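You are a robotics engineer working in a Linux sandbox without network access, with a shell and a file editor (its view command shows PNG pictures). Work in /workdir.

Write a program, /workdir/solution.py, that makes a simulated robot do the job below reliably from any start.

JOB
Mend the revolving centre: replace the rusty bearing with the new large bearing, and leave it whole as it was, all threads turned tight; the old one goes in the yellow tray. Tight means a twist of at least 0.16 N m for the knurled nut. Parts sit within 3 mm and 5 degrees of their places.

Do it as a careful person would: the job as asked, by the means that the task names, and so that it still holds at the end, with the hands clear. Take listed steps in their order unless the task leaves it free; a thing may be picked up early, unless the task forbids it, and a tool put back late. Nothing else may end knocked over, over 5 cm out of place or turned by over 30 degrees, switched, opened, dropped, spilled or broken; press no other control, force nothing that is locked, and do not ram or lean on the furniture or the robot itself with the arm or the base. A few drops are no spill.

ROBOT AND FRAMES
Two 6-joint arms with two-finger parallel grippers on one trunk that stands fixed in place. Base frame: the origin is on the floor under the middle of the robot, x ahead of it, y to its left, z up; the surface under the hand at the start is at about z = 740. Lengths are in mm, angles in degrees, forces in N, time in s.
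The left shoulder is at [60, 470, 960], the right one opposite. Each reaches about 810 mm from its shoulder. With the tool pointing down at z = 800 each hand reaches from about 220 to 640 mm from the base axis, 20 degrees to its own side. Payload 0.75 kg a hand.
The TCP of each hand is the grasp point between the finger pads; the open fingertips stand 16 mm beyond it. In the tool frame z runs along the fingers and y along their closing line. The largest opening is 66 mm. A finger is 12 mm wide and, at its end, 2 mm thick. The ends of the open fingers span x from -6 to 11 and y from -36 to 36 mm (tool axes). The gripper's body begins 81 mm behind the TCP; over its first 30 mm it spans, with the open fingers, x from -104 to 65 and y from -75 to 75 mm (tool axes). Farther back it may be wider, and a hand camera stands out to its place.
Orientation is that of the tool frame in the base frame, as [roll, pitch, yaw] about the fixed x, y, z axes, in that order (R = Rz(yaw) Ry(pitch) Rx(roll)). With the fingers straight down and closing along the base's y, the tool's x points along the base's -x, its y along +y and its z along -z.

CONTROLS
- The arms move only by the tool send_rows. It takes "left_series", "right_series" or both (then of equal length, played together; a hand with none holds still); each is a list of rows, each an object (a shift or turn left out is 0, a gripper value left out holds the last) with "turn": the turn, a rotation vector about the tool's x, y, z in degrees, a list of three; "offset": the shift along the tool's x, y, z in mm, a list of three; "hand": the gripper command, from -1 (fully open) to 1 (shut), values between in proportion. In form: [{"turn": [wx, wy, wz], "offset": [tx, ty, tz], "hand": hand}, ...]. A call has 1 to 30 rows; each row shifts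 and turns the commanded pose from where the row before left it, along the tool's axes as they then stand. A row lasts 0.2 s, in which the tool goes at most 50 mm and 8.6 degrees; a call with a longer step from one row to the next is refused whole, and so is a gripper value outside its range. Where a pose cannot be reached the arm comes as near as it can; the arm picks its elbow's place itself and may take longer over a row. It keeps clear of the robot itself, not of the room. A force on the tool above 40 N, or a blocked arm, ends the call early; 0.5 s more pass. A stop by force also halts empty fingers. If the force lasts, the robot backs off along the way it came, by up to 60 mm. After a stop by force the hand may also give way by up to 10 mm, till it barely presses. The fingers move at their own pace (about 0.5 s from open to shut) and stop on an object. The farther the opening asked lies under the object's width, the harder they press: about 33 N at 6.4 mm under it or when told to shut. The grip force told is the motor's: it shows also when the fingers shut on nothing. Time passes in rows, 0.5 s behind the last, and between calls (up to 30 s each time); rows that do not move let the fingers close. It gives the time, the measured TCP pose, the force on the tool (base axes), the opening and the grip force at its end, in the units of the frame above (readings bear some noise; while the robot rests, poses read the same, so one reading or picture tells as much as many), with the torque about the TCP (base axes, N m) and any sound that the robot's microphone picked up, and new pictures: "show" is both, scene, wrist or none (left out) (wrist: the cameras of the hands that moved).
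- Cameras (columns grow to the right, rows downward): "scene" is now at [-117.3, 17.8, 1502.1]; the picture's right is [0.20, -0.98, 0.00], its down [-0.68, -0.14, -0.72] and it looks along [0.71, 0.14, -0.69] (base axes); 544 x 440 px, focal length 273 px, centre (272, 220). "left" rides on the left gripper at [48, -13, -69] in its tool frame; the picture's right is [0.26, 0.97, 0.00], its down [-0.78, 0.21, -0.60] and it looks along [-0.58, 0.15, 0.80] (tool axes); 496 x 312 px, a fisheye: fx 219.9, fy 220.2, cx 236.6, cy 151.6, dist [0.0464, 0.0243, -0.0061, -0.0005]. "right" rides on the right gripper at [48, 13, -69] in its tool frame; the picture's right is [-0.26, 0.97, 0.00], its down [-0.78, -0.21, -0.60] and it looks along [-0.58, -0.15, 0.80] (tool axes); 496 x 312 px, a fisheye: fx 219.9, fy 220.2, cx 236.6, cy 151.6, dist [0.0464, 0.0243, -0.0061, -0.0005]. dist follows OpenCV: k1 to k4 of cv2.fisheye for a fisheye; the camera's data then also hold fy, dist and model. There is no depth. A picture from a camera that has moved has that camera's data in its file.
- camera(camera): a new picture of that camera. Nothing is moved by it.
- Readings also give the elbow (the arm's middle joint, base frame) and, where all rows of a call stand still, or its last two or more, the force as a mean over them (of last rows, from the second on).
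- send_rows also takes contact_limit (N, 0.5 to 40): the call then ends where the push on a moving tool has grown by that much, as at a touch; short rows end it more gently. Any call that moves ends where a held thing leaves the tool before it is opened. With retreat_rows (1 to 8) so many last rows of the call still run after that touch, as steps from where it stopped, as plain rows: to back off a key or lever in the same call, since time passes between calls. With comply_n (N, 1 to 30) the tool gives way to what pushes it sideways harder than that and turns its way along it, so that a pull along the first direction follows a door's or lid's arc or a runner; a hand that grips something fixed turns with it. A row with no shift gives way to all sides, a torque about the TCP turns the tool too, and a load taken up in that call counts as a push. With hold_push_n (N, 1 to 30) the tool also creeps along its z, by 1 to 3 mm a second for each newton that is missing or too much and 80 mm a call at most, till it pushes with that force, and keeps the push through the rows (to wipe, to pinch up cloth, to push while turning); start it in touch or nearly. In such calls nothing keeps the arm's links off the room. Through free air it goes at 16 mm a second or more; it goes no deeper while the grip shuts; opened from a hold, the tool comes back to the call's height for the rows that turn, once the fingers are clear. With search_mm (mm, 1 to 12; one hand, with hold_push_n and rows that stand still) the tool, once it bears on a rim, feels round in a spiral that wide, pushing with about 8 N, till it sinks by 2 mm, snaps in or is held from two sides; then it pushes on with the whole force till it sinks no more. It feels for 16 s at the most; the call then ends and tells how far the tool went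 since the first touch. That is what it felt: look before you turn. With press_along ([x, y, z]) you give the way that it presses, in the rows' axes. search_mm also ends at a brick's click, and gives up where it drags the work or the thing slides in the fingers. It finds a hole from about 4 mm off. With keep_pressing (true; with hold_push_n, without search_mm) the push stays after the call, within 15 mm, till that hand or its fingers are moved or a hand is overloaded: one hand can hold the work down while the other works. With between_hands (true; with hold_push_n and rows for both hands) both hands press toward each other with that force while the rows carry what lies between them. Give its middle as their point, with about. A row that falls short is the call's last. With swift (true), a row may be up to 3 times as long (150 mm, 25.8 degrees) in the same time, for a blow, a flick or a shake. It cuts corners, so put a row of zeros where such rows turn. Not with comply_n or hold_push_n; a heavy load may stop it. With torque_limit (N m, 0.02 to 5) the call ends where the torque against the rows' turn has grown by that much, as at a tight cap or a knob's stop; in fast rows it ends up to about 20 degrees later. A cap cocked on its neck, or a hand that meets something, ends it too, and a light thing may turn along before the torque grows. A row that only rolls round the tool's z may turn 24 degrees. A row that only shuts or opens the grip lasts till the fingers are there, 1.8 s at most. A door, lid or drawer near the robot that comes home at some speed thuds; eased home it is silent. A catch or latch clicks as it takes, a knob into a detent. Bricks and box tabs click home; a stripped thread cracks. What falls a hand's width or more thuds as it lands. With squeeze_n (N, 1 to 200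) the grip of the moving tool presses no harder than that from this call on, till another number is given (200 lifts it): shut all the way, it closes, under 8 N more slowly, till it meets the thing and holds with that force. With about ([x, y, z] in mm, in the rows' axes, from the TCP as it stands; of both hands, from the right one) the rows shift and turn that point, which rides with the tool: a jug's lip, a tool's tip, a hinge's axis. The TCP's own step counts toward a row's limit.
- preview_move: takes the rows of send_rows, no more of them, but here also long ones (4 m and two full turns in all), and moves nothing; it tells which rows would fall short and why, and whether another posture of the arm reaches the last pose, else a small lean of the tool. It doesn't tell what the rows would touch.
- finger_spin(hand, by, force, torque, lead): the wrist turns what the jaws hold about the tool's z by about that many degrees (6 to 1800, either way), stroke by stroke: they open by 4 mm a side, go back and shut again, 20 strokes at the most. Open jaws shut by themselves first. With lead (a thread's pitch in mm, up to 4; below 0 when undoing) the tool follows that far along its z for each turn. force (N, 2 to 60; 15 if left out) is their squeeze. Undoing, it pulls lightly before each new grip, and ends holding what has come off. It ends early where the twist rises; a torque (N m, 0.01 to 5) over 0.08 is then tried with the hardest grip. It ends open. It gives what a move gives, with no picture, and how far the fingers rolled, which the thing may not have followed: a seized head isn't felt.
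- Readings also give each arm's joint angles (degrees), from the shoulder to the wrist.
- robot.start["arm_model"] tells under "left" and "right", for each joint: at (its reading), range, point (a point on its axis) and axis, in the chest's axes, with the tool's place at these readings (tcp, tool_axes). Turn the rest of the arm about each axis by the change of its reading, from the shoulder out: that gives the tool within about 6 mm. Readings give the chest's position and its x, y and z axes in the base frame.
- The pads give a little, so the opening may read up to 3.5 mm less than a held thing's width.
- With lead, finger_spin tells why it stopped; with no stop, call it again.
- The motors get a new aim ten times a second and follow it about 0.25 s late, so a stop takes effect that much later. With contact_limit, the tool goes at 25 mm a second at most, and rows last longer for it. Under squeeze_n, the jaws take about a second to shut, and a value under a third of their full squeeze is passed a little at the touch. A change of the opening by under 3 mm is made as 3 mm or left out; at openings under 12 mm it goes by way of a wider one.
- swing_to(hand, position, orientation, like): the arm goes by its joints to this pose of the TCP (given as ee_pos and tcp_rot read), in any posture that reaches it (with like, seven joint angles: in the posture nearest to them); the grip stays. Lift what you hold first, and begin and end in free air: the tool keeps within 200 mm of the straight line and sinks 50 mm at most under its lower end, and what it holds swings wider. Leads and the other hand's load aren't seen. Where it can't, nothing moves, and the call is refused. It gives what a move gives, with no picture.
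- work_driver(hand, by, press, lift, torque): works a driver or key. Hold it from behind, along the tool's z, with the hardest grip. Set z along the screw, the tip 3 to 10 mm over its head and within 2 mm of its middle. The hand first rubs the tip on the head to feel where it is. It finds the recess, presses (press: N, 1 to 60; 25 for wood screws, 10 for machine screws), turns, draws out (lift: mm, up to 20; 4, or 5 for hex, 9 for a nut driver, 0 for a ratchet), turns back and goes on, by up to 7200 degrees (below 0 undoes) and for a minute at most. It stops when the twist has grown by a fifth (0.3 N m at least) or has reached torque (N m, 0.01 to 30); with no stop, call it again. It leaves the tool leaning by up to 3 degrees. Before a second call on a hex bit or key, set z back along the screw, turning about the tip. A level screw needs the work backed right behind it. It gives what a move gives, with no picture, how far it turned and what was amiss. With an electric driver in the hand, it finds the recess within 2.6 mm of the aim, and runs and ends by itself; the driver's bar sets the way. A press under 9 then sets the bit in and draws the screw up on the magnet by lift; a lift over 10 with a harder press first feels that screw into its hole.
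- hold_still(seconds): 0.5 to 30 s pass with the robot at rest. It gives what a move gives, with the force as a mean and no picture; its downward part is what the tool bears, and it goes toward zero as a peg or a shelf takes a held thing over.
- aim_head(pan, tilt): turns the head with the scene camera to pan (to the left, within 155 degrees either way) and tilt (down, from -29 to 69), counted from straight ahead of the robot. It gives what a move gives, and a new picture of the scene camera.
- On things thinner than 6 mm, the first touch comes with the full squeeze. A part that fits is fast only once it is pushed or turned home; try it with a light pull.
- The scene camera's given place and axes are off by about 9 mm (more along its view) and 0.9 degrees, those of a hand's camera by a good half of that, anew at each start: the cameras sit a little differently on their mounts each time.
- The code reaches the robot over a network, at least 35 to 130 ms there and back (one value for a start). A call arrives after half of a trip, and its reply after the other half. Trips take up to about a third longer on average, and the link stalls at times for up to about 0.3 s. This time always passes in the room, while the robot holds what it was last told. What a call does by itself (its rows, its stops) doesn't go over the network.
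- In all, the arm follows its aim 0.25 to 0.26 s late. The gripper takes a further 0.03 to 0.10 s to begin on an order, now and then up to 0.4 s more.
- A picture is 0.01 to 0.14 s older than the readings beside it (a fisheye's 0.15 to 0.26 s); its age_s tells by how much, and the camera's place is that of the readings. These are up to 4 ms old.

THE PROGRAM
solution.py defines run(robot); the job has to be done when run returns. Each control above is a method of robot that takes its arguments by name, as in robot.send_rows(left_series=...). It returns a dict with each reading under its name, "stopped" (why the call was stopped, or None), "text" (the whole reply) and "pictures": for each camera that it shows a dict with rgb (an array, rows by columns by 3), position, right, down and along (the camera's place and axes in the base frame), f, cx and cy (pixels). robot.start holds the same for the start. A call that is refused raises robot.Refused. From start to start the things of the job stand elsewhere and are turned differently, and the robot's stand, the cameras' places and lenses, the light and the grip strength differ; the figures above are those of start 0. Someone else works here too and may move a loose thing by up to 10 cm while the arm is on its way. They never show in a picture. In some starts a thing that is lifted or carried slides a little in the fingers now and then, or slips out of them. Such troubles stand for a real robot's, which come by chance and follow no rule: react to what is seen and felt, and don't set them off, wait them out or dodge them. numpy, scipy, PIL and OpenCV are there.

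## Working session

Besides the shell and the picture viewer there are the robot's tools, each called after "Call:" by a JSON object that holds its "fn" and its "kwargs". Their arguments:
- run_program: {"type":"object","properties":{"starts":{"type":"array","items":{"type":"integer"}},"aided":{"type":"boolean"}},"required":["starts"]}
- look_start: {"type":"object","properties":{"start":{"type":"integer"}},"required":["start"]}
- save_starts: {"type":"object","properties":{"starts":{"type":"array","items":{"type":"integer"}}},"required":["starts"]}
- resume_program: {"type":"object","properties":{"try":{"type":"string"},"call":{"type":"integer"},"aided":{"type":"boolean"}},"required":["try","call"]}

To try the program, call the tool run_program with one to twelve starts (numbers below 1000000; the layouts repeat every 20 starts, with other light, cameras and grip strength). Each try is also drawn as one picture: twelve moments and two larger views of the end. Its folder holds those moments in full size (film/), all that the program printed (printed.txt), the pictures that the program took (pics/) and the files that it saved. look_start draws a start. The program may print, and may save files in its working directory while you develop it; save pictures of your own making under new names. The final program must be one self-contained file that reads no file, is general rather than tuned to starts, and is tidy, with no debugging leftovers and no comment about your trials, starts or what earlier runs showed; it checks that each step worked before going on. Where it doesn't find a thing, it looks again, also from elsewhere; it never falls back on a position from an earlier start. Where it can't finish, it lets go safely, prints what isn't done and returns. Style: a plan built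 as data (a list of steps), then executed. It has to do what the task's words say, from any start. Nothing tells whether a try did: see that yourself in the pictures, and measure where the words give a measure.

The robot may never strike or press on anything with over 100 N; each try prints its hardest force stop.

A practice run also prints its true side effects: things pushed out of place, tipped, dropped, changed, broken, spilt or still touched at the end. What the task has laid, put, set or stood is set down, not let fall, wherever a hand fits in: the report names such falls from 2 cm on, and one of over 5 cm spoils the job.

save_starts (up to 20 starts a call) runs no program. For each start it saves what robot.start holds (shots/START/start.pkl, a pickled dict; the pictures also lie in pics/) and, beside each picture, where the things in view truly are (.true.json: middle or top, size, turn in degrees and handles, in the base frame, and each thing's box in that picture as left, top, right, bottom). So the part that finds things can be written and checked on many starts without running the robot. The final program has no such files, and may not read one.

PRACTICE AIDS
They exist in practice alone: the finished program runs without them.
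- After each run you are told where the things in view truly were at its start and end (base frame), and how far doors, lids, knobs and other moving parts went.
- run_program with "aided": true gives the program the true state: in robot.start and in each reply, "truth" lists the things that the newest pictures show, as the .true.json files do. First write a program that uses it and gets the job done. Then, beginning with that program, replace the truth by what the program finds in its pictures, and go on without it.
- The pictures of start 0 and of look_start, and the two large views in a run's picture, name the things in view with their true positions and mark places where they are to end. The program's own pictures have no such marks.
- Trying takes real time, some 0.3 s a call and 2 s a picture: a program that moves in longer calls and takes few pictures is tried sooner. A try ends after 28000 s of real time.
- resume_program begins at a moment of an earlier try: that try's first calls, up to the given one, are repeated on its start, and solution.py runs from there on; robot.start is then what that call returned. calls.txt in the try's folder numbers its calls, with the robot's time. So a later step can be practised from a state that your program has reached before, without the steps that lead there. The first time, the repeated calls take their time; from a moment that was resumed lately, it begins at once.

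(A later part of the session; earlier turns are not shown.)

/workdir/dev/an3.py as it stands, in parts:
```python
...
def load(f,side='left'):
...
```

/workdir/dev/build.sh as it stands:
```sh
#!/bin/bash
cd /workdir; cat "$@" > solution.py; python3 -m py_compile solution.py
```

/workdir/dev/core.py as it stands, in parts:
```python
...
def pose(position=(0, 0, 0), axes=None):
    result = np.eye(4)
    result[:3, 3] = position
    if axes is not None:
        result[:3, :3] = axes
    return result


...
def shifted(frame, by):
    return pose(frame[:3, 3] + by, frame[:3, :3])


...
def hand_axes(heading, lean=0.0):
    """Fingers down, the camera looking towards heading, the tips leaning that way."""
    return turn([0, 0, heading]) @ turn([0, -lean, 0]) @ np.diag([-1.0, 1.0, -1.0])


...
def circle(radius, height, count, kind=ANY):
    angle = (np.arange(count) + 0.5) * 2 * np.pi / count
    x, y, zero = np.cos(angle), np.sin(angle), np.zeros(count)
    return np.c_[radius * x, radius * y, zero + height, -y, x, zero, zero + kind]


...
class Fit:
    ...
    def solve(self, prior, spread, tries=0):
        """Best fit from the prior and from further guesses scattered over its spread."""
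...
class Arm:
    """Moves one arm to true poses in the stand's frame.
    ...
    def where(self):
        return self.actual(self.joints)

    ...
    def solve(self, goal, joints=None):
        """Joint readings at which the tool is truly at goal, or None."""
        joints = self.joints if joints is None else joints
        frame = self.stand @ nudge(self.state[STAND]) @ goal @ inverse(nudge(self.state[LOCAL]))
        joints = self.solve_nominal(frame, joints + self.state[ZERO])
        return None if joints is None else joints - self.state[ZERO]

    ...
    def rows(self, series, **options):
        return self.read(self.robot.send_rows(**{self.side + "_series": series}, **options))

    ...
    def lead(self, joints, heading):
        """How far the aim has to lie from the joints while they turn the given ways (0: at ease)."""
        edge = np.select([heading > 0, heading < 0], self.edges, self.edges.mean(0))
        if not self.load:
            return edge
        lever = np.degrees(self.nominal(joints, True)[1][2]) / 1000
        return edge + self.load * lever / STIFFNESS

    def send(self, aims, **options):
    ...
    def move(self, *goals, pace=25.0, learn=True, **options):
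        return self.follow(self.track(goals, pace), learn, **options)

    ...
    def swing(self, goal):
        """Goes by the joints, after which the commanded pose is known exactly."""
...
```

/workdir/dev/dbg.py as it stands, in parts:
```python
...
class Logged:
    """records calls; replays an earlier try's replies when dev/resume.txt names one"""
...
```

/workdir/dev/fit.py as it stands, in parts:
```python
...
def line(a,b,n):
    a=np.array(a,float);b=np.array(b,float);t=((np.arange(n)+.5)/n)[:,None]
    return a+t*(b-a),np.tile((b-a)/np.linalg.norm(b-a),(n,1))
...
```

Call:
{"fn": "run_program", "kwargs": {"starts": [1,2,3,4], "aided": true}}

```text
start 1: the program ran to its end; ended at 393 s after 289 calls; force stops 4, the hardest at 50 N; side effects: none; picture: runs/008_start1/film.png
truly, at the start (base frame, mm): large bearing middle [531.0, 57.0, 745.0], turned 49.0 degrees; cone head middle [480.0, 140.0, 829.0], turned -90.0 degrees; flanged collar middle [480.0, 140.0, 852.0], turned -90.0 degrees; knurled nut middle [480.0, 140.0, 871.0], turned -90.0 degrees; scrap tray top [386.0, 19.0, 744.0], turned -157.0 degrees; yellow tray middle [386.0, 19.0, 752.0], turned -157.0 degrees
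truly, at the end (base frame, mm): large bearing middle [531.0, 57.0, 745.0], turned 49.0 degrees; brass spacer middle [480.0, 140.0, 828.0], turned -90.0 degrees; small bearing middle [420.0, 350.0, 744.0], turned -93.0 degrees; cone head middle [343.0, 278.0, 764.0], turned -92.0 degrees; flanged collar middle [415.0, 270.0, 751.0], turned -93.0 degrees; knurled nut middle [485.0, 266.0, 747.0], turned 26.0 degrees; rusty bearing middle [480.0, 140.0, 815.0], turned -89.0 degrees; scrap tray top [386.0, 19.0, 744.0], turned -157.0 degrees; yellow tray middle [386.0, 19.0, 752.0], turned -157.0 degrees; leaflet middle [731.0, 257.0, 873.0], turned -96.0 degrees
] [ 1.63  1.05 -0.35] [ 0.09 -0.07  4.27] 6 tilt 0.58
nut off 9 [  0.16  -0.27 149.31] (array([  1.,   0., 144.]), 2)
down knurled nut [  2.52 129.47  17.49] 17.5 [-4.7  2.7  8.3]
(array([  5., 126.,   7.]), 0)
129 flanged collar over jump [ 0.09 -0.32 -0.15] 0.86
  arrive [-0.16 -0.42  2.35] [1.15 0.55 1.4 ] [-0.73  1.21  4.34] 6 tilt 0.50
140 flanged collar around jump [ 0.47 -0.55 -0.48] 0.78
145 flanged collar lifted jump [ 0.12  0.03 -0.19] 0.85
25.5 [ -0.14  -0.05 177.76] [-0.28 -0.45 -2.56] (array([ -2.,   2., 160.]), 1)
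down flanged collar [-64.07 129.18  29.62] 29.5 [-0.7  0.5  8.1]
(array([-65., 130.,  11.]), 0)
159 cone head over jump [ 0.09  0.06 -0.12] 0.88
  arrive [ 1.53 -0.69  2.14] [ 0.55 -0.77  1.42] [ 0.62 -0.22  4.57] 6 tilt 0.12
170 cone head around jump [ 0.35 -0.34 -1.13] 0.84
175 cone head lifted jump [ 0.02 -0.02 -0.04] 0.69
53.0 [  0.2   -0.58 171.49] [ 1.17 -1.14 -6.28] (array([  1.,  -1., 175.]), 1)
down cone head [-139.53  138.84   23.39] 26 [-0.4  0.6 -2.4]
(array([-137.,  138.,   24.]), 0)
189 small bearing over jump [ 0.12 -0.11  0.07] 0.97
  arrive [1.61 0.03 1.44] [ 1.03 -1.26  5.61] [ 0.26 -0.56  5.72] 6 tilt 0.12
200 small bearing around jump [-0.09 -0.01 -0.44] 0.93
205 small bearing lifted jump [ 0.25 -0.18 -0.57] 0.92
12.8 [ -6.16   4.36 125.39] [  3.13  -2.7  -36.12] (array([ 0.,  0., 98.]), 3)
down small bearing [ -6.8    5.83 123.1 ] 17.5 [-1.1  1.5 -3.5]
(array([ 0.,  0., 98.]), 3)
221 brass spacer over jump [ 0.12 -0.05  0.19] 0.96
  arrive [ 0.8  -0.42  1.06] [ 1.52 -0.91  1.27] [ 0.04 -0.34  4.34] 4 tilt 0.32
230 brass spacer around jump [ 0.05 -0.03 -0.35] 0.90
235 brass spacer lifted jump [-0.15 -0.01 -0.07] 0.96
28.8 [  0.7   -0.73 169.52] [-1.62  1.26 -2.05] (array([ 0.,  0., 86.]), 1)
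down brass spacer [-63.54 211.13  17.26] 18.5 [1.9 0.5 0.8]
(array([ 0.,  0., 86.]), 1)
249 rusty bearing over jump [0.13 0.02 0.17] 0.97
  arrive [ 0.64 -1.26  3.47] [ 1.89 -1.29  3.08] [0.42 0.43 4.81] 6 tilt 0.34
260 rusty bearing around jump [ 0.12  0.04 -0.47] 0.90
265 rusty bearing lifted jump [-0.15  0.    0.04] 0.95
14.7 [ -0.49   0.25 132.42] [ 2.39 -1.02  1.81] (array([ 0.,  0., 75.]), 5)
down rusty bearing [ -1.72   1.18 132.4 ] 17.5 [-1.   1.7 -3. ]
(array([ 0.,  0., 75.]), 5)
279 v0 jump [0.08 0.08 0.07] 0.95
282 v1 jump [-0.32  0.16 -0.14] 0.93
285 v2 jump [-0.25  0.47 -0.54] 0.73
288 v3 jump [-0.45 -0.22 -0.13] 0.91
DISASSEMBLED 289 [[ 0.62 -0.63  0.32  0.56 -0.22  0.86]
 [-0.17 -1.92 -1.08  0.   -0.8  -0.17]]

start 2: the program ran to its end; ended at 386 s after 276 calls; force stops 2, the hardest at 45 N; side effects: none; picture: runs/008_start2/film.png
truly, at the start (base frame, mm): large bearing middle [568.0, 30.0, 745.0], turned -21.0 degrees; cone head middle [480.0, 90.0, 829.0], turned -90.0 degrees; knurled nut middle [480.0, 90.0, 871.0], turned -90.0 degrees; scrap tray top [342.0, 26.0, 744.0], turned -27.0 degrees; yellow tray middle [342.0, 26.0, 752.0], turned -27.0 degrees
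truly, at the end (base frame, mm): large bearing middle [568.0, 30.0, 745.0], turned -21.0 degrees; brass spacer middle [419.0, 299.0, 747.0], turned -90.0 degrees; small bearing middle [493.0, 294.0, 744.0], turned -93.0 degrees; cone head middle [289.0, 160.0, 764.0], turned -88.0 degrees; flanged collar middle [415.0, 222.0, 751.0], turned 150.0 degrees; knurled nut middle [482.0, 220.0, 747.0], turned -90.0 degrees; rusty bearing middle [480.0, 90.0, 817.0], turned -92.0 degrees; scrap tray top [342.0, 26.0, 744.0], turned -27.0 degrees; yellow tray middle [342.0, 26.0, 752.0], turned -27.0 degrees; leaflet middle [782.0, 58.0, 873.0], turned -96.0 degrees
6 -0.12  0.9 ] [ 0.21 -0.94  1.66] 6 tilt 0.25
nut off 10 [ -1.2    2.   158.97] (array([ -1.,   1., 145.]), 0)
down knurled nut [  1.58 129.64  20.8 ] 17.5 [-3.3  2.7  9.8]
(array([  2., 130.,   7.]), 0)
118 flanged collar over jump [ 0.15 -0.55 -0.2 ] 0.80
  arrive [ 0.65 -0.94  2.15] [0.18 0.77 3.28] [0.7  0.12 5.72] 6 tilt 0.50
129 flanged collar around jump [ 0.19 -0.27 -0.22] 0.72
134 flanged collar lifted jump [ 0.07 -0.13 -0.04] 0.79
25.6 [ -0.27   0.04 181.69] [ 3.19 -2.87 -0.72] (array([ -1.,   1., 163.]), 0)
down flanged collar [-64.07 129.82  29.71] 29.5 [-1.   2.4  8.6]
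(array([-65., 132.,  11.]), 0)
148 cone head over jump [ 0.02 -0.47 -0.08] 0.77
  arrive [1.06 0.15 1.32] [0.29 0.57 1.52] [ 0.32 -0.02  2.27] 4 tilt 0.14
157 cone head around jump [-0.04  0.35 -0.85] 0.78
162 cone head lifted jump [ 0.12 -0.02  0.09] 0.59
53.8 [  0.01   0.75 172.27] [ 0.57 -0.16 -5.85] (array([  1.,   0., 174.]), 1)
down cone head [-139.45  139.44   23.14] 26 [-0.1  0.2 -2.4]
(array([-137.,  139.,   24.]), 0)
176 small bearing over jump [ 0.09 -0.12  0.07] 0.91
  arrive [ 1.26 -0.75  3.53] [ 0.48 -0.37  2.3 ] [ 1.08 -0.57  7.94] 6 tilt 0.38
187 small bearing around jump [-0.06 -0.23 -0.56] 0.90
192 small bearing lifted jump [-0.03  0.05 -0.02] 0.92
30.4 [ -0.66   0.28 162.1 ] [ 0.42 -0.39 -2.43] (array([  1.,   0., 157.]), 0)
down small bearing [  4.53 208.56  17.18] 17.5 [-3.   1.2  1.2]
(array([ 13., 204.,   4.]), 0)
206 brass spacer over jump [ 0.03 -0.03  0.09] 0.92
  arrive [ 0.7  -0.42  2.57] [0.48 0.28 1.38] [0.37 0.18 3.79] 6 tilt 0.11
217 brass spacer around jump [ 0.02  0.08 -0.27] 0.87
222 brass spacer lifted jump [ 0.2  -0.06  0.17] 0.91
21.8 [ -0.77  -0.21 164.95] [ 0.37 -0.79 -2.18] (array([  0.,  -1., 154.]), 0)
down brass spacer [-63.7  209.1   18.39] 18.5 [-1.   0.7 12.8]
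(array([-61., 209.,   7.]), 0)
236 rusty bearing over jump [ 0.03 -0.06  0.1 ] 0.94
  arrive [ 1.39 -0.18  2.74] [ 1.84 -1.06  2.7 ] [-0.78  0.72  4.48] 6 tilt 0.28
247 rusty bearing around jump [ 0.09  0.02 -0.59] 0.86
252 rusty bearing lifted jump [-0.01  0.07  0.05] 0.89
14.7 [ -1.23   0.91 130.63] [ 3.61 -3.07  3.54] (array([ 0.,  0., 77.]), 7)
down rusty bearing [ -2.19   1.72 130.75] 17.5 [-0.5  0.8 -4.3]
(array([ 0.,  0., 77.]), 7)
266 v0 jump [0.08 0.21 0.18] 0.87
269 v1 jump [-0.25  0.58 -0.04] 0.83
272 v2 jump [-0.01  0.17 -0.17] 0.69
275 v3 jump [-0.32  0.23 -0.17] 0.86
DISASSEMBLED 276 [[ 0.37 -0.39 -0.17  0.19 -0.44  0.73]
 [-0.2  -1.45 -0.93 -0.33 -0.54  0.03]]

start 3: the program ran to its end; ended at 375 s after 283 calls; force stops 3, the hardest at 57 N; side effects: none; picture: runs/008_start3/film.png
truly, at the start (base frame, mm): large bearing middle [481.0, 33.0, 745.0], turned -147.0 degrees; cone head middle [480.0, 140.0, 829.0], turned -90.0 degrees; flanged collar middle [480.0, 140.0, 852.0], turned -90.0 degrees; knurled nut middle [480.0, 140.0, 871.0], turned -90.0 degrees; scrap tray top [328.0, -17.0, 744.0], turned 9.0 degrees; yellow tray middle [328.0, -17.0, 752.0], turned 9.0 degrees; leaflet middle [704.0, 113.0, 873.0], turned -106.0 degrees
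truly, at the end (base frame, mm): large bearing middle [481.0, 33.0, 745.0], turned -147.0 degrees; brass spacer middle [421.0, 346.0, 757.0], turned -90.0 degrees; small bearing middle [482.0, 347.0, 744.0], turned -93.0 degrees; cone head middle [346.0, 281.0, 764.0], turned -93.0 degrees; flanged collar middle [376.0, 206.0, 751.0], turned 28.0 degrees; knurled nut middle [477.0, 272.0, 747.0], turned 36.0 degrees; rusty bearing middle [421.0, 347.0, 745.0], turned -91.0 degrees; scrap tray top [328.0, -17.0, 744.0], turned 9.0 degrees; yellow tray middle [328.0, -17.0, 752.0], turned 9.0 degrees; leaflet middle [704.0, 113.0, 873.0], turned -106.0 degrees
13 -0.06] [-0.18 -0.09  1.68] 4 tilt 0.16
nut off 9 [ -0.97  -0.33 150.03] (array([  0.,   0., 147.]), 3)
down knurled nut [  0.57 130.22  16.9 ] 17.5 [-6.4  3.8  6.4]
(array([ -3., 132.,   7.]), 0)
129 flanged collar over jump [ 0.14 -0.39 -0.03] 0.83
  arrive [0.86 0.66 2.76] [ 1.34 -0.67  6.22] [-0.09 -0.23  6.44] 4 tilt 0.10
138 flanged collar around jump [ 0.2   0.05 -0.29] 0.77
143 flanged collar lifted jump [ 0.05 -0.01 -0.06] 0.81
25.8 [ -0.54   0.49 178.66] [-0.12 -0.13 -2.55] (array([ -2.,   1., 160.]), 1)
down flanged collar [-62.56 128.37  29.69] 29.5 [-2.7  2.4  4.8]
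(array([-64., 129.,  11.]), 0)
157 cone head over jump [ 0.1   0.03 -0.28] 0.83
  arrive [ 0.1  -0.25  3.38] [0.06 0.72 2.75] [-0.18  0.09  4.98] 6 tilt 0.38
168 cone head around jump [ 0.01  0.39 -0.84] 0.81
173 cone head lifted jump [ 0.06 -0.02  0.05] 0.68
52.8 [  0.19   0.15 170.42] [ 1.74 -1.4  -6.11] (array([  1.,   0., 175.]), 1)
down cone head [-138.06  139.74   24.  ] 26 [-0.4 -0.7 -2.9]
(array([-134.,  141.,   24.]), 0)
187 small bearing over jump [0.05 0.04 0.1 ] 0.94
  arrive [1.8  0.1  0.49] [-0.3  -1.47  2.8 ] [ 0.03 -0.25  5.52] 4 tilt 0.34
196 small bearing around jump [ 0.26  0.05 -0.52] 0.92
201 small bearing lifted jump [-0.02 -0.23 -0.19] 0.94
30.4 [ -1.44   0.92 128.44] [ 11.1   -8.16 -22.14] (array([  0.,   0., 118.]), 6)
down small bearing [  1.33 209.57  17.28] 17.5 [-6.   1.7  9. ]
(array([  2., 207.,   4.]), 0)
215 brass spacer over jump [ 0.05  0.04 -0.03] 0.97
  arrive [0.29 0.78 1.29] [ 0.13  0.58 -0.17] [ 0.24 -0.24  5.06] 4 tilt 0.18
224 brass spacer around jump [-0.02 -0.04 -0.54] 0.93
229 brass spacer lifted jump [-0.08 -0.11  0.02] 0.95
33.4 [ -0.35   0.45 161.63] [-0.07 -0.17 -2.67] (array([  1.,   0., 156.]), 0)
down brass spacer [-60.22 208.33  23.44] 18.5 [-7.7  2.4 17.8]
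(array([-59., 206.,  17.]), 0)
243 rusty bearing over jump [ 0.11 -0.03  0.14] 0.97
  arrive [1.73 0.08 3.28] [ 0.75 -0.27  2.48] [ 0.72 -1.01  5.99] 6 tilt 0.57
254 rusty bearing around jump [-0.06  0.03 -0.46] 0.92
259 rusty bearing lifted jump [-0.04  0.08 -0.06] 0.93
23.6 [-0.92  0.58 78.8 ] [ 3.2  -2.81  3.57] (array([-59., 207.,   5.]), 0)
down rusty bearing [-1.84  1.16 78.92] 17.5 [-0.1  0.9 -0.2]
(array([-59., 207.,   5.]), 0)
273 v0 jump [-0.25  0.12 -0.04] 0.94
276 v1 jump [-0.36  0.44 -0.08] 0.93
279 v2 jump [-0.71  0.2  -0.39] 0.84
282 v3 jump [-0.28  0.28 -0.11] 0.88
DISASSEMBLED 283 [[ 0.45 -0.24 -0.11  0.34 -0.27  0.7 ]
 [-0.01 -1.31 -1.07 -0.17 -0.73 -0.41]]

start 4: the program ran to its end; ended at 374 s after 258 calls; force stops 3, the hardest at 48 N; side effects: none; picture: runs/008_start4/film.png
truly, at the start (base frame, mm): large bearing middle [364.0, 157.0, 745.0], turned -43.0 degrees; cone head middle [430.0, 140.0, 829.0], turned -90.0 degrees; flanged collar middle [430.0, 140.0, 852.0], turned -90.0 degrees; knurled nut middle [430.0, 140.0, 871.0], turned -90.0 degrees; scrap tray top [374.0, -47.0, 744.0], turned -109.0 degrees; yellow tray middle [374.0, -47.0, 752.0], turned -109.0 degrees
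truly, at the end (base frame, mm): large bearing middle [364.0, 157.0, 745.0], turned -43.0 degrees; brass spacer middle [430.0, 140.0, 832.0], turned -81.0 degrees; small bearing middle [430.0, 140.0, 853.0], turned -97.0 degrees; cone head middle [292.0, 279.0, 764.0], turned -90.0 degrees; flanged collar middle [366.0, 270.0, 751.0], turned -93.0 degrees; knurled nut middle [432.0, 268.0, 747.0], turned -88.0 degrees; rusty bearing middle [430.0, 140.0, 818.0], turned -64.0 degrees; scrap tray top [374.0, -47.0, 744.0], turned -109.0 degrees; yellow tray middle [374.0, -47.0, 752.0], turned -109.0 degrees; leaflet middle [741.0, 22.0, 873.0], turned -101.0 degrees
14 -0.03 -0.68] [-0.16 -0.01 -0.68] 0 tilt 0.12
nut off 10 [ -0.04  -0.17 158.32] (array([  0.,   0., 144.]), 1)
down knurled nut [  0.49 129.28  23.33] 17.5 [-4.7  4.  18.9]
(array([  2., 128.,   7.]), 0)
106 flanged collar over jump [ 0.23 -0.55 -0.11] 0.88
  arrive [ 1.33 -0.05  2.49] [1.15 0.32 0.86] [ 0.27 -0.05  2.78] 4 tilt 0.25
115 flanged collar around jump [-0.04 -0.48 -0.44] 0.79
120 flanged collar lifted jump [ 0.07 -0.08  0.04] 0.84
25.7 [ -0.31   0.43 177.51] [-0.25 -0.27 -2.14] (array([  0.,   1., 159.]), 1)
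down flanged collar [-65.34 130.02  30.42] 29.5 [-3.9  2.8 12.8]
(array([-64., 130.,  11.]), 0)
134 cone head over jump [ 0.02 -0.14 -0.5 ] 0.87
  arrive [-0.88 -0.13  1.75] [-0.16 -0.67  0.24] [-0.02  0.11  2.2 ] 4 tilt 0.13
143 cone head around jump [ 0.08  0.03 -0.95] 0.85
148 cone head lifted jump [0.03 0.01 0.11] 0.66
53.8 [ -0.25  -0.43 170.46] [-0.1  -0.44 -6.42] (array([  0.,   0., 172.]), 1)
down cone head [-139.3   139.5    23.54] 26 [-0.7 -1.5  1.1]
(array([-138.,  139.,   24.]), 0)
162 small bearing over jump [ 0.09 -0.06  0.05] 0.97
  arrive [0.17 0.18 2.4 ] [1.2  0.47 1.96] [-0.24 -0.03  4.4 ] 4 tilt 0.18
171 small bearing around jump [ 0.03  0.05 -0.52] 0.93
176 small bearing lifted jump [ 0.25  0.06 -0.05] 0.96
11.9 [ -5.42   4.56 128.01] [  4.18  -5.52 -36.27] (array([  0.,   0., 100.]), 4)
down small bearing [ -2.5   47.61 113.71] 17.5 [ 0.7 -0.2  0.6]
(array([  0.,   0., 100.]), 4)
190 brass spacer over jump [ 0.04 -0.    0.17] 0.97
  arrive [ 0.53 -0.9   1.3 ] [ 1.77 -2.02  3.01] [0.32 0.13 3.71] 4 tilt 0.10
199 brass spacer around jump [ 0.05 -0.11 -0.44] 0.92
204 brass spacer lifted jump [-0.01 -0.01 -0.15] 0.95
29.0 [ -4.17   3.34 114.11] [0.24 0.31 0.45] (array([ 0.,  0., 87.]), 1)
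down brass spacer [-14.4   27.53 102.55] 18.5 [ 1.1 -0.2  1. ]
(array([ 0.,  0., 87.]), 1)
219 rusty bearing over jump [-0.1   0.    0.04] 0.96
  arrive [1.76 0.1  0.82] [ 0.89 -0.21  0.67] [ 0.55 -0.51  3.18] 6 tilt 0.06
230 rusty bearing around jump [ 0.13  0.03 -0.63] 0.92
235 rusty bearing lifted jump [ 0.02 -0.03  0.08] 0.96
0.0 [ -6.58   8.22 144.1 ] [-0.92  0.74  0.65] (array([ 0.,  0., 78.]), 7)
down rusty bearing [-137.72  229.26   17.01] 17.5 [ 0.1  2.4 15.4]
(array([ 0.,  0., 78.]), 7)
248 v0 jump [-0.18  0.    0.1 ] 0.95
251 v1 jump [-0.3   0.34  0.08] 0.91
254 v2 jump [ 0.1  -0.21 -0.07] 0.84
257 v3 jump [-0.35  0.42 -0.04] 0.92
DISASSEMBLED 258 [[ 0.25 -0.06 -0.2   0.14  0.38  0.5 ]
 [-0.31 -1.21 -1.68 -0.1  -0.21 -0.1 ]]
```

```bash
cd /workdir; cat runs/008_start1/printed.txt
```

```text
4 a jump [3.04 6.62 0.84] 0.87
8 b jump [ 1.67  0.5  -0.04] 0.87
11 c jump [-0.34 -0.15 -0.18] 0.80
14 d jump [-0.26 -0.4  -0.46] 0.86
  arrive [-1.09 -0.09 -0.85] [ 1.63  1.05 -0.35] [ 0.09 -0.07  4.27] 6 tilt 0.58
nut off 9 [  0.16  -0.27 149.31] (array([  1.,   0., 144.]), 2)
down knurled nut [  2.52 129.47  17.49] 17.5 [-4.7  2.7  8.3]
(array([  5., 126.,   7.]), 0)
129 flanged collar over jump [ 0.09 -0.32 -0.15] 0.86
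  arrive [-0.16 -0.42  2.35] [1.15 0.55 1.4 ] [-0.73  1.21  4.34] 6 tilt 0.50
140 flanged collar around jump [ 0.47 -0.55 -0.48] 0.78
145 flanged collar lifted jump [ 0.12  0.03 -0.19] 0.85
25.5 [ -0.14  -0.05 177.76] [-0.28 -0.45 -2.56] (array([ -2.,   2., 160.]), 1)
down flanged collar [-64.07 129.18  29.62] 29.5 [-0.7  0.5  8.1]
(array([-65., 130.,  11.]), 0)
159 cone head over jump [ 0.09  0.06 -0.12] 0.88
  arrive [ 1.53 -0.69  2.14] [ 0.55 -0.77  1.42] [ 0.62 -0.22  4.57] 6 tilt 0.12
170 cone head around jump [ 0.35 -0.34 -1.13] 0.84
175 cone head lifted jump [ 0.02 -0.02 -0.04] 0.69
53.0 [  0.2   -0.58 171.49] [ 1.17 -1.14 -6.28] (array([  1.,  -1., 175.]), 1)
down cone head [-139.53  138.84   23.39] 26 [-0.4  0.6 -2.4]
(array([-137.,  138.,   24.]), 0)
189 small bearing over jump [ 0.12 -0.11  0.07] 0.97
  arrive [1.61 0.03 1.44] [ 1.03 -1.26  5.61] [ 0.26 -0.56  5.72] 6 tilt 0.12
200 small bearing around jump [-0.09 -0.01 -0.44] 0.93
205 small bearing lifted jump [ 0.25 -0.18 -0.57] 0.92
12.8 [ -6.16   4.36 125.39] [  3.13  -2.7  -36.12] (array([ 0.,  0., 98.]), 3)
down small bearing [ -6.8    5.83 123.1 ] 17.5 [-1.1  1.5 -3.5]
(array([ 0.,  0., 98.]), 3)
221 brass spacer over jump [ 0.12 -0.05  0.19] 0.96
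  arrive [ 0.8  -0.42  1.06] [ 1.52 -0.91  1.27] [ 0.04 -0.34  4.34] 4 tilt 0.32
230 brass spacer around jump [ 0.05 -0.03 -0.35] 0.90
235 brass spacer lifted jump [-0.15 -0.01 -0.07] 0.96
28.8 [  0.7   -0.73 169.52] [-1.62  1.26 -2.05] (array([ 0.,  0., 86.]), 1)
down brass spacer [-63.54 211.13  17.26] 18.5 [1.9 0.5 0.8]
(array([ 0.,  0., 86.]), 1)
249 rusty bearing over jump [0.13 0.02 0.17] 0.97
  arrive [ 0.64 -1.26  3.47] [ 1.89 -1.29  3.08] [0.42 0.43 4.81] 6 tilt 0.34
260 rusty bearing around jump [ 0.12  0.04 -0.47] 0.90
265 rusty bearing lifted jump [-0.15  0.    0.04] 0.95
14.7 [ -0.49   0.25 132.42] [ 2.39 -1.02  1.81] (array([ 0.,  0., 75.]), 5)
down rusty bearing [ -1.72   1.18 132.4 ] 17.5 [-1.   1.7 -3. ]
(array([ 0.,  0., 75.]), 5)
279 v0 jump [0.08 0.08 0.07] 0.95
282 v1 jump [-0.32  0.16 -0.14] 0.93
285 v2 jump [-0.25  0.47 -0.54] 0.73
288 v3 jump [-0.45 -0.22 -0.13] 0.91
DISASSEMBLED 289 [[ 0.62 -0.63  0.32  0.56 -0.22  0.86]
 [-0.17 -1.92 -1.08  0.   -0.8  -0.17]]
```

```bash
cd /workdir; ls runs | tail -6
cat > dev/an4.py <<'E'
import sys;sys.path.insert(0,'dev')
from an3 import *
o,A=load('runs/%s/log.pkl'%sys.argv[1]);a,b=int(sys.argv[2]),int(sys.argv[3])
p=o[0]['q'];pz=0
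for x in o:
    if a<=x['n']<=b: print(x['n'],x['rows'],'dq',(x['q']-p)[:5],'e',x['e'][:5],'F',x['F'].round(1),'dz %.1f'%(x['fr'][2,3]-pz),'op',x['op'],x['stopped'] or '')
    p=x['q'];pz=x['fr'][2,3]
E
python3 dev/an4.py 008_start2 174 192; python3 dev/an4.py 008_start2 234 252
```

```text
006_start1
007_start1
008_start1
008_start2
008_start3
008_start4
174 12 dq [  1.95  43.61 -70.29  -0.08  27.28] e [ 0.25 -0.01 -1.99  0.01  0.66] F [-4.5  5.1 -1.3] dz -10.4 op 45.8 
175 1 dq [ 0.02  0.08 -0.2  -0.02  0.11] e [ 0.23 -0.09 -1.79  0.03  0.55] F [-5.5  5.2 -1. ] dz 0.3 op 45.8 
177 9 dq [  0.01   1.07  10.06   0.03 -10.82] e [ 0.22 -0.37 -0.57  0.   -0.03] F [ 0.8 -0.1  1.6] dz -63.2 op 45.8 
178 4 dq [ 0.01  0.71  0.35 -0.09 -1.26] e [ 0.21 -0.7   0.27  0.1  -0.63] F [ 0.9 -0.7  0.9] dz -8.9 op 45.8 
179 1 dq [-0.    0.03  0.31 -0.   -0.19] e [ 0.21 -0.73 -0.04  0.1  -0.44] F [ 1.2 -0.4  1.1] dz -1.9 op 45.8 
180 2 dq [ 0.01  0.02  0.01 -0.   -0.  ] e [ 0.2  -0.75 -0.05  0.1  -0.35] F [ 1.6 -0.5  0.9] dz -0.3 op 45.8 
181 1 dq [ 0.01 -0.02  0.07  0.   -0.02] e [ 0.2  -0.73 -0.12  0.1  -0.33] F [ 1.1 -0.7  0.8] dz -0.1 op 45.8 
182 2 dq [ 0.02 -0.01  0.01  0.    0.02] e [ 0.18 -0.72 -0.12 -0.03 -0.52] F [-0.2  0.8  1.2] dz 0.1 op 45.8 
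183 1 dq [ 0.01  0.01  0.01  0.   -0.  ] e [ 0.18 -0.73 -0.13 -0.03 -0.52] F [-0.9  0.7  0.8] dz -0.2 op 45.8 
184 2 dq [-0.01 -0.01  1.02 -0.02 -1.28] e [ 0.19 -0.73 -1.15 -0.09  0.63] F [0.4 0.2 0.2] dz -5.2 op 45.8 
185 1 dq [ 0.    0.01 -0.02  0.    0.07] e [ 0.18 -0.73 -1.13 -0.09  0.57] F [-1.3  1.3 -0.1] dz 0.0 op 45.8 
186 1 dq [0. 0. 0. 0. 0.] e [ 0.18 -0.73 -1.13 -0.09  0.57] F [-1.   1.2 -0.2] dz 0.0 op 45.8 
188 1 dq [-0.    0.2  -0.37 -0.08  0.44] e [ 0.19 -0.93 -0.76 -0.    0.13] F [ 0.3 -0.   1.8] dz -0.0 op 30.4 
189 1 dq [-0.   -0.03  0.06  0.   -0.03] e [ 0.19 -0.9  -0.82 -0.    0.16] F [ 2.3 -1.7  3.2] dz -0.0 op 30.4 
190 16 dq [-0.03 -1.7  -8.2   0.17  9.9 ] e [-0.26 -1.82 -1.66  0.1   0.41] F [-0.4  0.6 -1.9] dz 59.7 op 30.4 
191 1 dq [-0.01  0.   -0.08 -0.    0.03] e [-0.25 -1.82 -1.58  0.1   0.37] F [ 0.4 -0.4 -2.4] dz 0.4 op 30.4 
234 13 dq [ 16.74  39.2  -64.26   0.12  25.84] e [ 0.31 -0.19 -1.63  0.05  0.22] F [-5.   5.  -0.4] dz -9.7 op 48.6 
235 1 dq [ 0.01  0.06 -0.14  0.    0.08] e [ 0.3  -0.24 -1.5   0.05  0.14] F [-5.3  4.9 -0.6] dz 0.1 op 48.6 
237 13 dq [  0.08   2.07  13.24  -0.02 -15.4 ] e [ 0.23 -0.22 -0.93 -0.09  0.29] F [0.  0.6 1.2] dz -89.7 op 48.6 
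238 5 dq [-0.    0.78  0.8  -0.09 -1.29] e [-0.24 -0.23 -1.23 -0.    0.1 ] F [-3.1  2.5  1.1] dz -11.7 op 48.6 
239 1 dq [-0.01  0.04 -0.03 -0.   -0.  ] e [-0.23 -0.27 -1.2   0.    0.1 ] F [-2.6  2.   0.6] dz -0.2 op 48.6 
240 2 dq [-0.01  0.24 -0.18 -0.   -0.2 ] e [-0.23 -0.51 -1.02 -0.18 -0.31] F [-5.1  5.2  0.5] dz -1.5 op 48.6 
241 1 dq [-0.01  0.   -0.01 -0.02 -0.02] e [-0.22 -0.51 -1.   -0.16 -0.28] F [-4.9  4.   0.5] dz 0.0 op 48.6 
242 2 dq [-0.02  0.   -0.01  0.   -0.01] e [-0.21 -0.51 -0.99 -0.17 -0.34] F [-3.1  2.9  0.5] dz 0.0 op 48.6 
243 1 dq [ 0.    0.02 -0.07  0.    0.02] e [-0.21 -0.54 -0.92 -0.17 -0.36] F [-4.4  3.6  0.9] dz 0.1 op 48.6 
244 2 dq [-0.    0.    0.08  0.01 -0.61] e [-0.21 -0.54 -1.   -0.17  0.23] F [ 1.7 -1.7  1.6] dz -0.5 op 48.6 
245 1 dq [-0.01  0.01  0.01 -0.    0.  ] e [-0.2  -0.54 -1.01 -0.17  0.23] F [ 0.3 -0.3  0.6] dz -0.1 op 48.6 
246 1 dq [-0.01  0.01  0.01 -0.    0.  ] e [-0.19 -0.55 -1.02 -0.17  0.23] F [ 0.4 -0.4  0.3] dz -0.1 op 48.6 
248 1 dq [ 0.03  0.03 -0.03  0.    0.11] e [-0.22 -0.58 -0.99 -0.17  0.12] F [-1.8  0.3  1.7] dz -0.2 op 33.6 
249 1 dq [0. 0. 0. 0. 0.] e [-0.22 -0.58 -0.99 -0.17  0.12] F [-1.6 -0.2  2.6] dz 0.0 op 33.6 
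250 20 dq [-0.03 -2.36 -5.2   0.1   8.48] e [-0.23 -2.43 -6.47  0.09  5.55] F [ 3.3 -3.5  3.5] dz 50.5 op 14.7 stopped in row 15 (left hand): the held thing left the tool; the commanded pose is now the measured one
251 1 dq [-0.   -0.   -0.    0.   -0.01] e [-0.23 -2.42 -6.46  0.09  5.56] F [ 3.6 -3.1  3.5] dz 0.0 op 14.7 
```

```bash
cd /workdir; cat > dev/an5.py <<'E'
import sys;sys.path.insert(0,'dev')
from an3 import *
k=0
for r in ('008_start1','008_start2','008_start3','008_start4'):
    o,A=load('runs/%s/log.pkl'%r);n=0;tot=0
    for a,b in zip(o[:-1],o[1:]):
        if b['stopped']: break
        dc=b['qc']-a['qc'];dq=b['q']-a['q']
        if np.abs(dc[:3]).max()<0.03 and abs(dc[5])<5 and abs(b['op']-a['op'])<1 and abs(a['F'][2])<5:
            tot+=1
            if np.abs(dq[1:3]).max()>0.35:
                n+=1
                if n<9: print(r[-1],b['n'],b['rows'],'dc',dc[3:5],'dq',dq[:5],'e0',a['e'][[1,2,4]],'e1',b['e'][[1,2,4]],'d',(b['fr'][:3,3]-a['fr'][:3,3]).round(1),'t %.1f'%(b['t']-a['t']))
    print(n,'of',tot)
E
python3 dev/an5.py
```

```text
1 18 2 dc [-0.65 -0.07] dq [ 0.    0.19  0.42 -0.39 -0.47] e0 [-0.44 -0.25 -0.11] e1 [-0.63 -0.68  0.3 ] d [ 0.3  1.5 -3.9] t 1.0
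1 of 89
2 122 2 dc [-0.15  0.48] dq [ 0.01  0.01  0.39 -0.09  0.19] e0 [-0.55 -0.59  0.17] e1 [-0.56 -0.98  0.46] d [-1.5  1.7 -2.1] t 1.3
2 184 2 dc [-0.07 -0.13] dq [-0.01 -0.01  1.02 -0.02 -1.28] e0 [-0.73 -0.13 -0.52] e1 [-0.73 -1.15  0.63] d [ 0.2  0.1 -5.2] t 1.1
2 of 94
3 132 1 dc [-0. -0.] dq [-0.03 -0.02  0.57  0.01 -0.61] e0 [-0.82  0.05 -0.29] e1 [-0.79 -0.52  0.32] d [-0.3  0.5 -2.6] t 0.8
3 214 1 dc [-0.  0.] dq [ 0.03  0.31 -0.71  0.01  0.39] e0 [-0.32 -1.35  0.17] e1 [-0.63 -0.64 -0.22] d [ 0.8 -1.   0.7] t 0.8
3 219 2 dc [-0.13  0.56] dq [ 0.03  0.02  0.42 -0.29 -0.1 ] e0 [-0.5  -0.02 -0.36] e1 [-0.52 -0.43  0.29] d [-0.9  1.7 -2.2] t 0.9
3 221 2 dc [ 0.16 -1.07] dq [-0.03  0.03  0.41  0.13 -1.11] e0 [-0.51 -0.5   0.31] e1 [-0.54 -0.91  0.35] d [ 1.2 -1.2 -2.3] t 1.0
4 of 109
4 166 2 dc [-0.68 -0.07] dq [-0.05  0.03  0.39 -0.28 -0.52] e0 [-0.73  0.35 -0.4 ] e1 [-0.75 -0.04  0.04] d [ 0.5  1.3 -2.1] t 1.0
1 of 54
```

```bash
cd /workdir
cat > dev/exp5.py <<'E'

def run(robot):
    robot=Logged(robot)
    C=np.array(robot.truth['knurled nut']['centre'])
    stand=pose([C[0],C[1],740])
    A=Arm(robot,'left',stand);B=Arm(robot,'right',stand)
    B.swing(pose([250-C[0],-350-C[1],300],hand_axes(30)))
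    hd=np.degrees(np.arctan2(C[1]-470,C[0]-60))
    G=pose([-40,90,130],hand_axes(hd))
    A.swing(shifted(G,[0,0,80]));A.move(G)
    aim0=A.solve(G)+A.lead(A.joints,np.zeros(6));q0=A.solve(G)
    up=(A.solve(shifted(G,[0,0,15]))-q0)
    band=np.array([.35,.75,.6,.25,-.45,0]);rng=np.random.default_rng(1);out={}
    def dither(p,n,a): return [aim0+a*band*(1-k/n)*np.cos(2*np.pi*k/p) for k in range(n+1)]
    S={'p2':dither(2,14,3),'p2b':dither(2,14,5),'p4':dither(4,16,2.2),'p4l':dither(4,28,1.8),'p3':dither(3,18,2.6),'p6':dither(6,24,1.6),
       'b1':[aim0+up]*3+[aim0],'b4':[aim0+up]*3+[aim0+up*(1-k/4) for k in range(1,5)]}
    for name,aims in S.items():
        out[name]=[]
        for i in range(6):
            A.send([aim0+rng.choice([-1,1],6)*np.abs(band)*2.2]*2)
            A.send(aims);a=aim0-A.joints
            out[name].append(np.r_[a,A.where[:3,3]-G[:3,3]])
        A.rows([{}]*8);out[name].append(np.r_[aim0-A.joints,A.where[:3,3]-G[:3,3]])
    pickle.dump(out,open('out.pkl','wb'))
E
dev/build.sh dev/core.py dev/dbg.py dev/exp5.py
```

```text
(no output)
```

Call:
{"fn": "run_program", "kwargs": {"starts": [1,2,3], "aided": true}}

```text
start 1: the program ran to its end; ended at 270 s after 107 calls; force stops 0; side effects: none; picture: runs/009_start1/film.png
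truly, at the start (base frame, mm): large bearing middle [531.0, 57.0, 745.0], turned 49.0 degrees; cone head middle [480.0, 140.0, 829.0], turned -90.0 degrees; flanged collar middle [480.0, 140.0, 852.0], turned -90.0 degrees; knurled nut middle [480.0, 140.0, 871.0], turned -90.0 degrees; scrap tray top [386.0, 19.0, 744.0], turned -157.0 degrees; yellow tray middle [386.0, 19.0, 752.0], turned -157.0 degrees
truly, at the end (base frame, mm): large bearing middle [531.0, 57.0, 745.0], turned 49.0 degrees; cone head middle [480.0, 140.0, 829.0], turned -90.0 degrees; flanged collar middle [480.0, 140.0, 852.0], turned -90.0 degrees; knurled nut middle [480.0, 140.0, 871.0], turned -90.0 degrees; scrap tray top [386.0, 19.0, 744.0], turned -157.0 degrees; yellow tray middle [386.0, 19.0, 752.0], turned -157.0 degrees; leaflet middle [731.0, 257.0, 873.0], turned -96.0 degrees

start 2: the program ran to its end; ended at 276 s after 107 calls; force stops 0; side effects: none; picture: runs/009_start2/film.png
truly, at the start (base frame, mm): large bearing middle [568.0, 30.0, 745.0], turned -21.0 degrees; cone head middle [480.0, 90.0, 829.0], turned -90.0 degrees; knurled nut middle [480.0, 90.0, 871.0], turned -90.0 degrees; scrap tray top [342.0, 26.0, 744.0], turned -27.0 degrees; yellow tray middle [342.0, 26.0, 752.0], turned -27.0 degrees
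truly, at the end (base frame, mm): large bearing middle [568.0, 30.0, 745.0], turned -21.0 degrees; cone head middle [480.0, 90.0, 829.0], turned -90.0 degrees; knurled nut middle [480.0, 90.0, 871.0], turned -90.0 degrees; scrap tray top [342.0, 26.0, 744.0], turned -27.0 degrees; yellow tray middle [342.0, 26.0, 752.0], turned -27.0 degrees; leaflet middle [782.0, 58.0, 873.0], turned -96.0 degrees

start 3: the program ran to its end; ended at 269 s after 107 calls; force stops 0; side effects: none; picture: runs/009_start3/film.png
truly, at the start (base frame, mm): large bearing middle [481.0, 33.0, 745.0], turned -147.0 degrees; cone head middle [480.0, 140.0, 829.0], turned -90.0 degrees; flanged collar middle [480.0, 140.0, 852.0], turned -90.0 degrees; knurled nut middle [480.0, 140.0, 871.0], turned -90.0 degrees; scrap tray top [328.0, -17.0, 744.0], turned 9.0 degrees; yellow tray middle [328.0, -17.0, 752.0], turned 9.0 degrees; leaflet middle [704.0, 113.0, 873.0], turned -106.0 degrees
truly, at the end (base frame, mm): large bearing middle [481.0, 33.0, 745.0], turned -147.0 degrees; cone head middle [480.0, 140.0, 829.0], turned -90.0 degrees; flanged collar middle [480.0, 140.0, 852.0], turned -90.0 degrees; knurled nut middle [480.0, 140.0, 871.0], turned -90.0 degrees; scrap tray top [328.0, -17.0, 744.0], turned 9.0 degrees; leaflet middle [704.0, 113.0, 873.0], turned -106.0 degrees; yellow tray middle [328.0, -17.0, 752.0], turned 9.0 degrees
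```

```bash
cd /workdir; python3 - <<'E'
import pickle,numpy as np,glob
np.set_printoptions(precision=2,suppress=True,linewidth=200)
for f in sorted(glob.glob('runs/009_*/out.pkl')):
    o=pickle.load(open(f,'rb'))
    for k,v in o.items():
        v=np.array(v);print(f[14],'%4s'%k,'mean',v[:6,:5].mean(0),'sd',v[:6,:5].std(0),'xyz sd',v[:6,6:].std(0),'creep',np.abs(v[6,6:]-v[5,6:]).max().round(2))
E
```

```text
1   p2 mean [ 0.14 -0.94 -0.56 -0.06  0.04] sd [0.12 0.08 0.2  0.1  0.24] xyz sd [0.94 0.6  0.8 ] creep 0.3
1  p2b mean [ 0.22 -0.79 -0.88 -0.17  0.35] sd [0.11 0.13 0.14 0.09 0.15] xyz sd [0.56 0.85 0.57] creep 0.07
1   p4 mean [ 0.06 -0.92 -0.9  -0.16  0.42] sd [0.05 0.13 0.13 0.11 0.13] xyz sd [0.68 0.84 0.63] creep 0.08
1  p4l mean [ 0.17 -0.83 -1.01 -0.22  0.28] sd [0.05 0.11 0.11 0.07 0.16] xyz sd [0.87 0.57 1.17] creep 0.17
1   p3 mean [ 0.18 -0.86 -1.15 -0.14  0.46] sd [0.08 0.05 0.09 0.05 0.13] xyz sd [0.54 0.53 0.77] creep 0.29
1   p6 mean [ 0.03 -0.77 -1.12  0.07  0.63] sd [0.04 0.07 0.14 0.07 0.17] xyz sd [0.81 0.49 1.02] creep 0.08
1   b1 mean [ 0.17 -0.29 -0.65  0.09  0.34] sd [0.22 0.12 0.12 0.13 0.11] xyz sd [1.12 1.48 0.85] creep 1.47
1   b4 mean [ 0.11 -0.18 -0.95  0.05  0.65] sd [0.2  0.03 0.16 0.12 0.15] xyz sd [1.21 1.15 0.61] creep 0.66
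2   p2 mean [ 0.14 -1.   -0.52 -0.08  0.08] sd [0.07 0.08 0.12 0.09 0.2 ] xyz sd [0.93 0.45 0.4 ] creep 0.18
2  p2b mean [-0.06 -1.36 -0.6  -0.05  0.18] sd [0.03 0.04 0.21 0.04 0.18] xyz sd [0.73 0.48 0.7 ] creep 0.4
2   p4 mean [-0.12 -1.3  -0.7  -0.07  0.29] sd [0.06 0.07 0.07 0.05 0.12] xyz sd [0.28 0.45 0.6 ] creep 0.16
2  p4l mean [-0.13 -1.3  -0.58 -0.01  0.33] sd [0.04 0.08 0.04 0.1  0.12] xyz sd [0.55 0.41 0.7 ] creep 0.28
2   p3 mean [-0.21 -1.41 -0.73 -0.09  0.49] sd [0.03 0.07 0.19 0.06 0.19] xyz sd [0.4  0.42 0.93] creep 0.09
2   p6 mean [-0.17 -1.43 -0.72 -0.05  0.67] sd [0.07 0.11 0.16 0.12 0.12] xyz sd [0.72 0.51 0.65] creep 0.07
2   b1 mean [-0.08 -1.01 -0.06  0.01  0.36] sd [0.32 0.18 0.22 0.17 0.21] xyz sd [1.38 2.05 1.14] creep 0.65
2   b4 mean [-0.05 -1.06 -0.19 -0.07  0.54] sd [0.27 0.14 0.14 0.14 0.12] xyz sd [1.53 1.94 1.35] creep 0.35
3   p2 mean [ 0.03 -0.94 -0.66 -0.04  0.09] sd [0.13 0.19 0.37 0.09 0.27] xyz sd [1.38 0.84 1.61] creep 0.17
3  p2b mean [ 0.12 -1.05 -0.66 -0.18  0.38] sd [0.14 0.19 0.17 0.04 0.21] xyz sd [0.74 1.13 1.53] creep 0.19
3   p4 mean [ 0.13 -1.05 -1.07 -0.32  0.6 ] sd [0.02 0.18 0.17 0.04 0.16] xyz sd [0.53 0.41 1.36] creep 0.21
3  p4l mean [ 0.26 -0.94 -1.13 -0.29  0.52] sd [0.09 0.11 0.1  0.06 0.13] xyz sd [0.9  0.6  0.79] creep 0.34
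3   p3 mean [ 0.2  -0.87 -1.1  -0.21  0.47] sd [0.14 0.09 0.19 0.09 0.13] xyz sd [0.71 0.95 0.6 ] creep 0.21
3   p6 mean [ 0.09 -0.99 -1.13  0.04  0.81] sd [0.08 0.13 0.1  0.05 0.12] xyz sd [0.68 0.62 0.97] creep 0.2
3   b1 mean [ 0.14 -0.34 -0.75  0.09  0.56] sd [0.22 0.16 0.22 0.16 0.15] xyz sd [1.13 1.74 1.34] creep 0.8
3   b4 mean [ 0.09 -0.36 -1.09  0.05  0.82] sd [0.17 0.24 0.13 0.17 0.14] xyz sd [1.22 1.34 1.54] creep 0.24
```

```bash
cd /workdir; python3 - <<'E'
import pickle,numpy as np,glob,sys
sys.path.insert(0,'dev')
import cv2
W=np.full((900,1400,3),255,np.uint8)
for r,f in enumerate(sorted(glob.glob('runs/009_*/out.pkl'))):
    o=pickle.load(open(f,'rb'));v=np.vstack([np.array(x)[:6] for x in o.values()])
    y0=150+300*r;cv2.line(W,(0,y0),(1400,y0),(0,0,0))
    for k in range(8): cv2.line(W,(8+k*168,y0-140),(8+k*168,y0+140),(200,200,200))
    for c,col in zip(range(6,9),[(0,0,255),(0,160,0),(255,0,0)]):
        p=np.c_[20+28*np.arange(len(v)),y0-22*v[:,c]].astype(np.int32);cv2.polylines(W,[p],False,col,1,cv2.LINE_AA)
        for q in p: cv2.circle(W,tuple(int(a) for a in q),3,col,-1)
cv2.imwrite('pics/m.png',cv2.resize(W,None,fx=.75,fy=.75,interpolation=cv2.INTER_AREA))
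E
```

```text
(no output)
```

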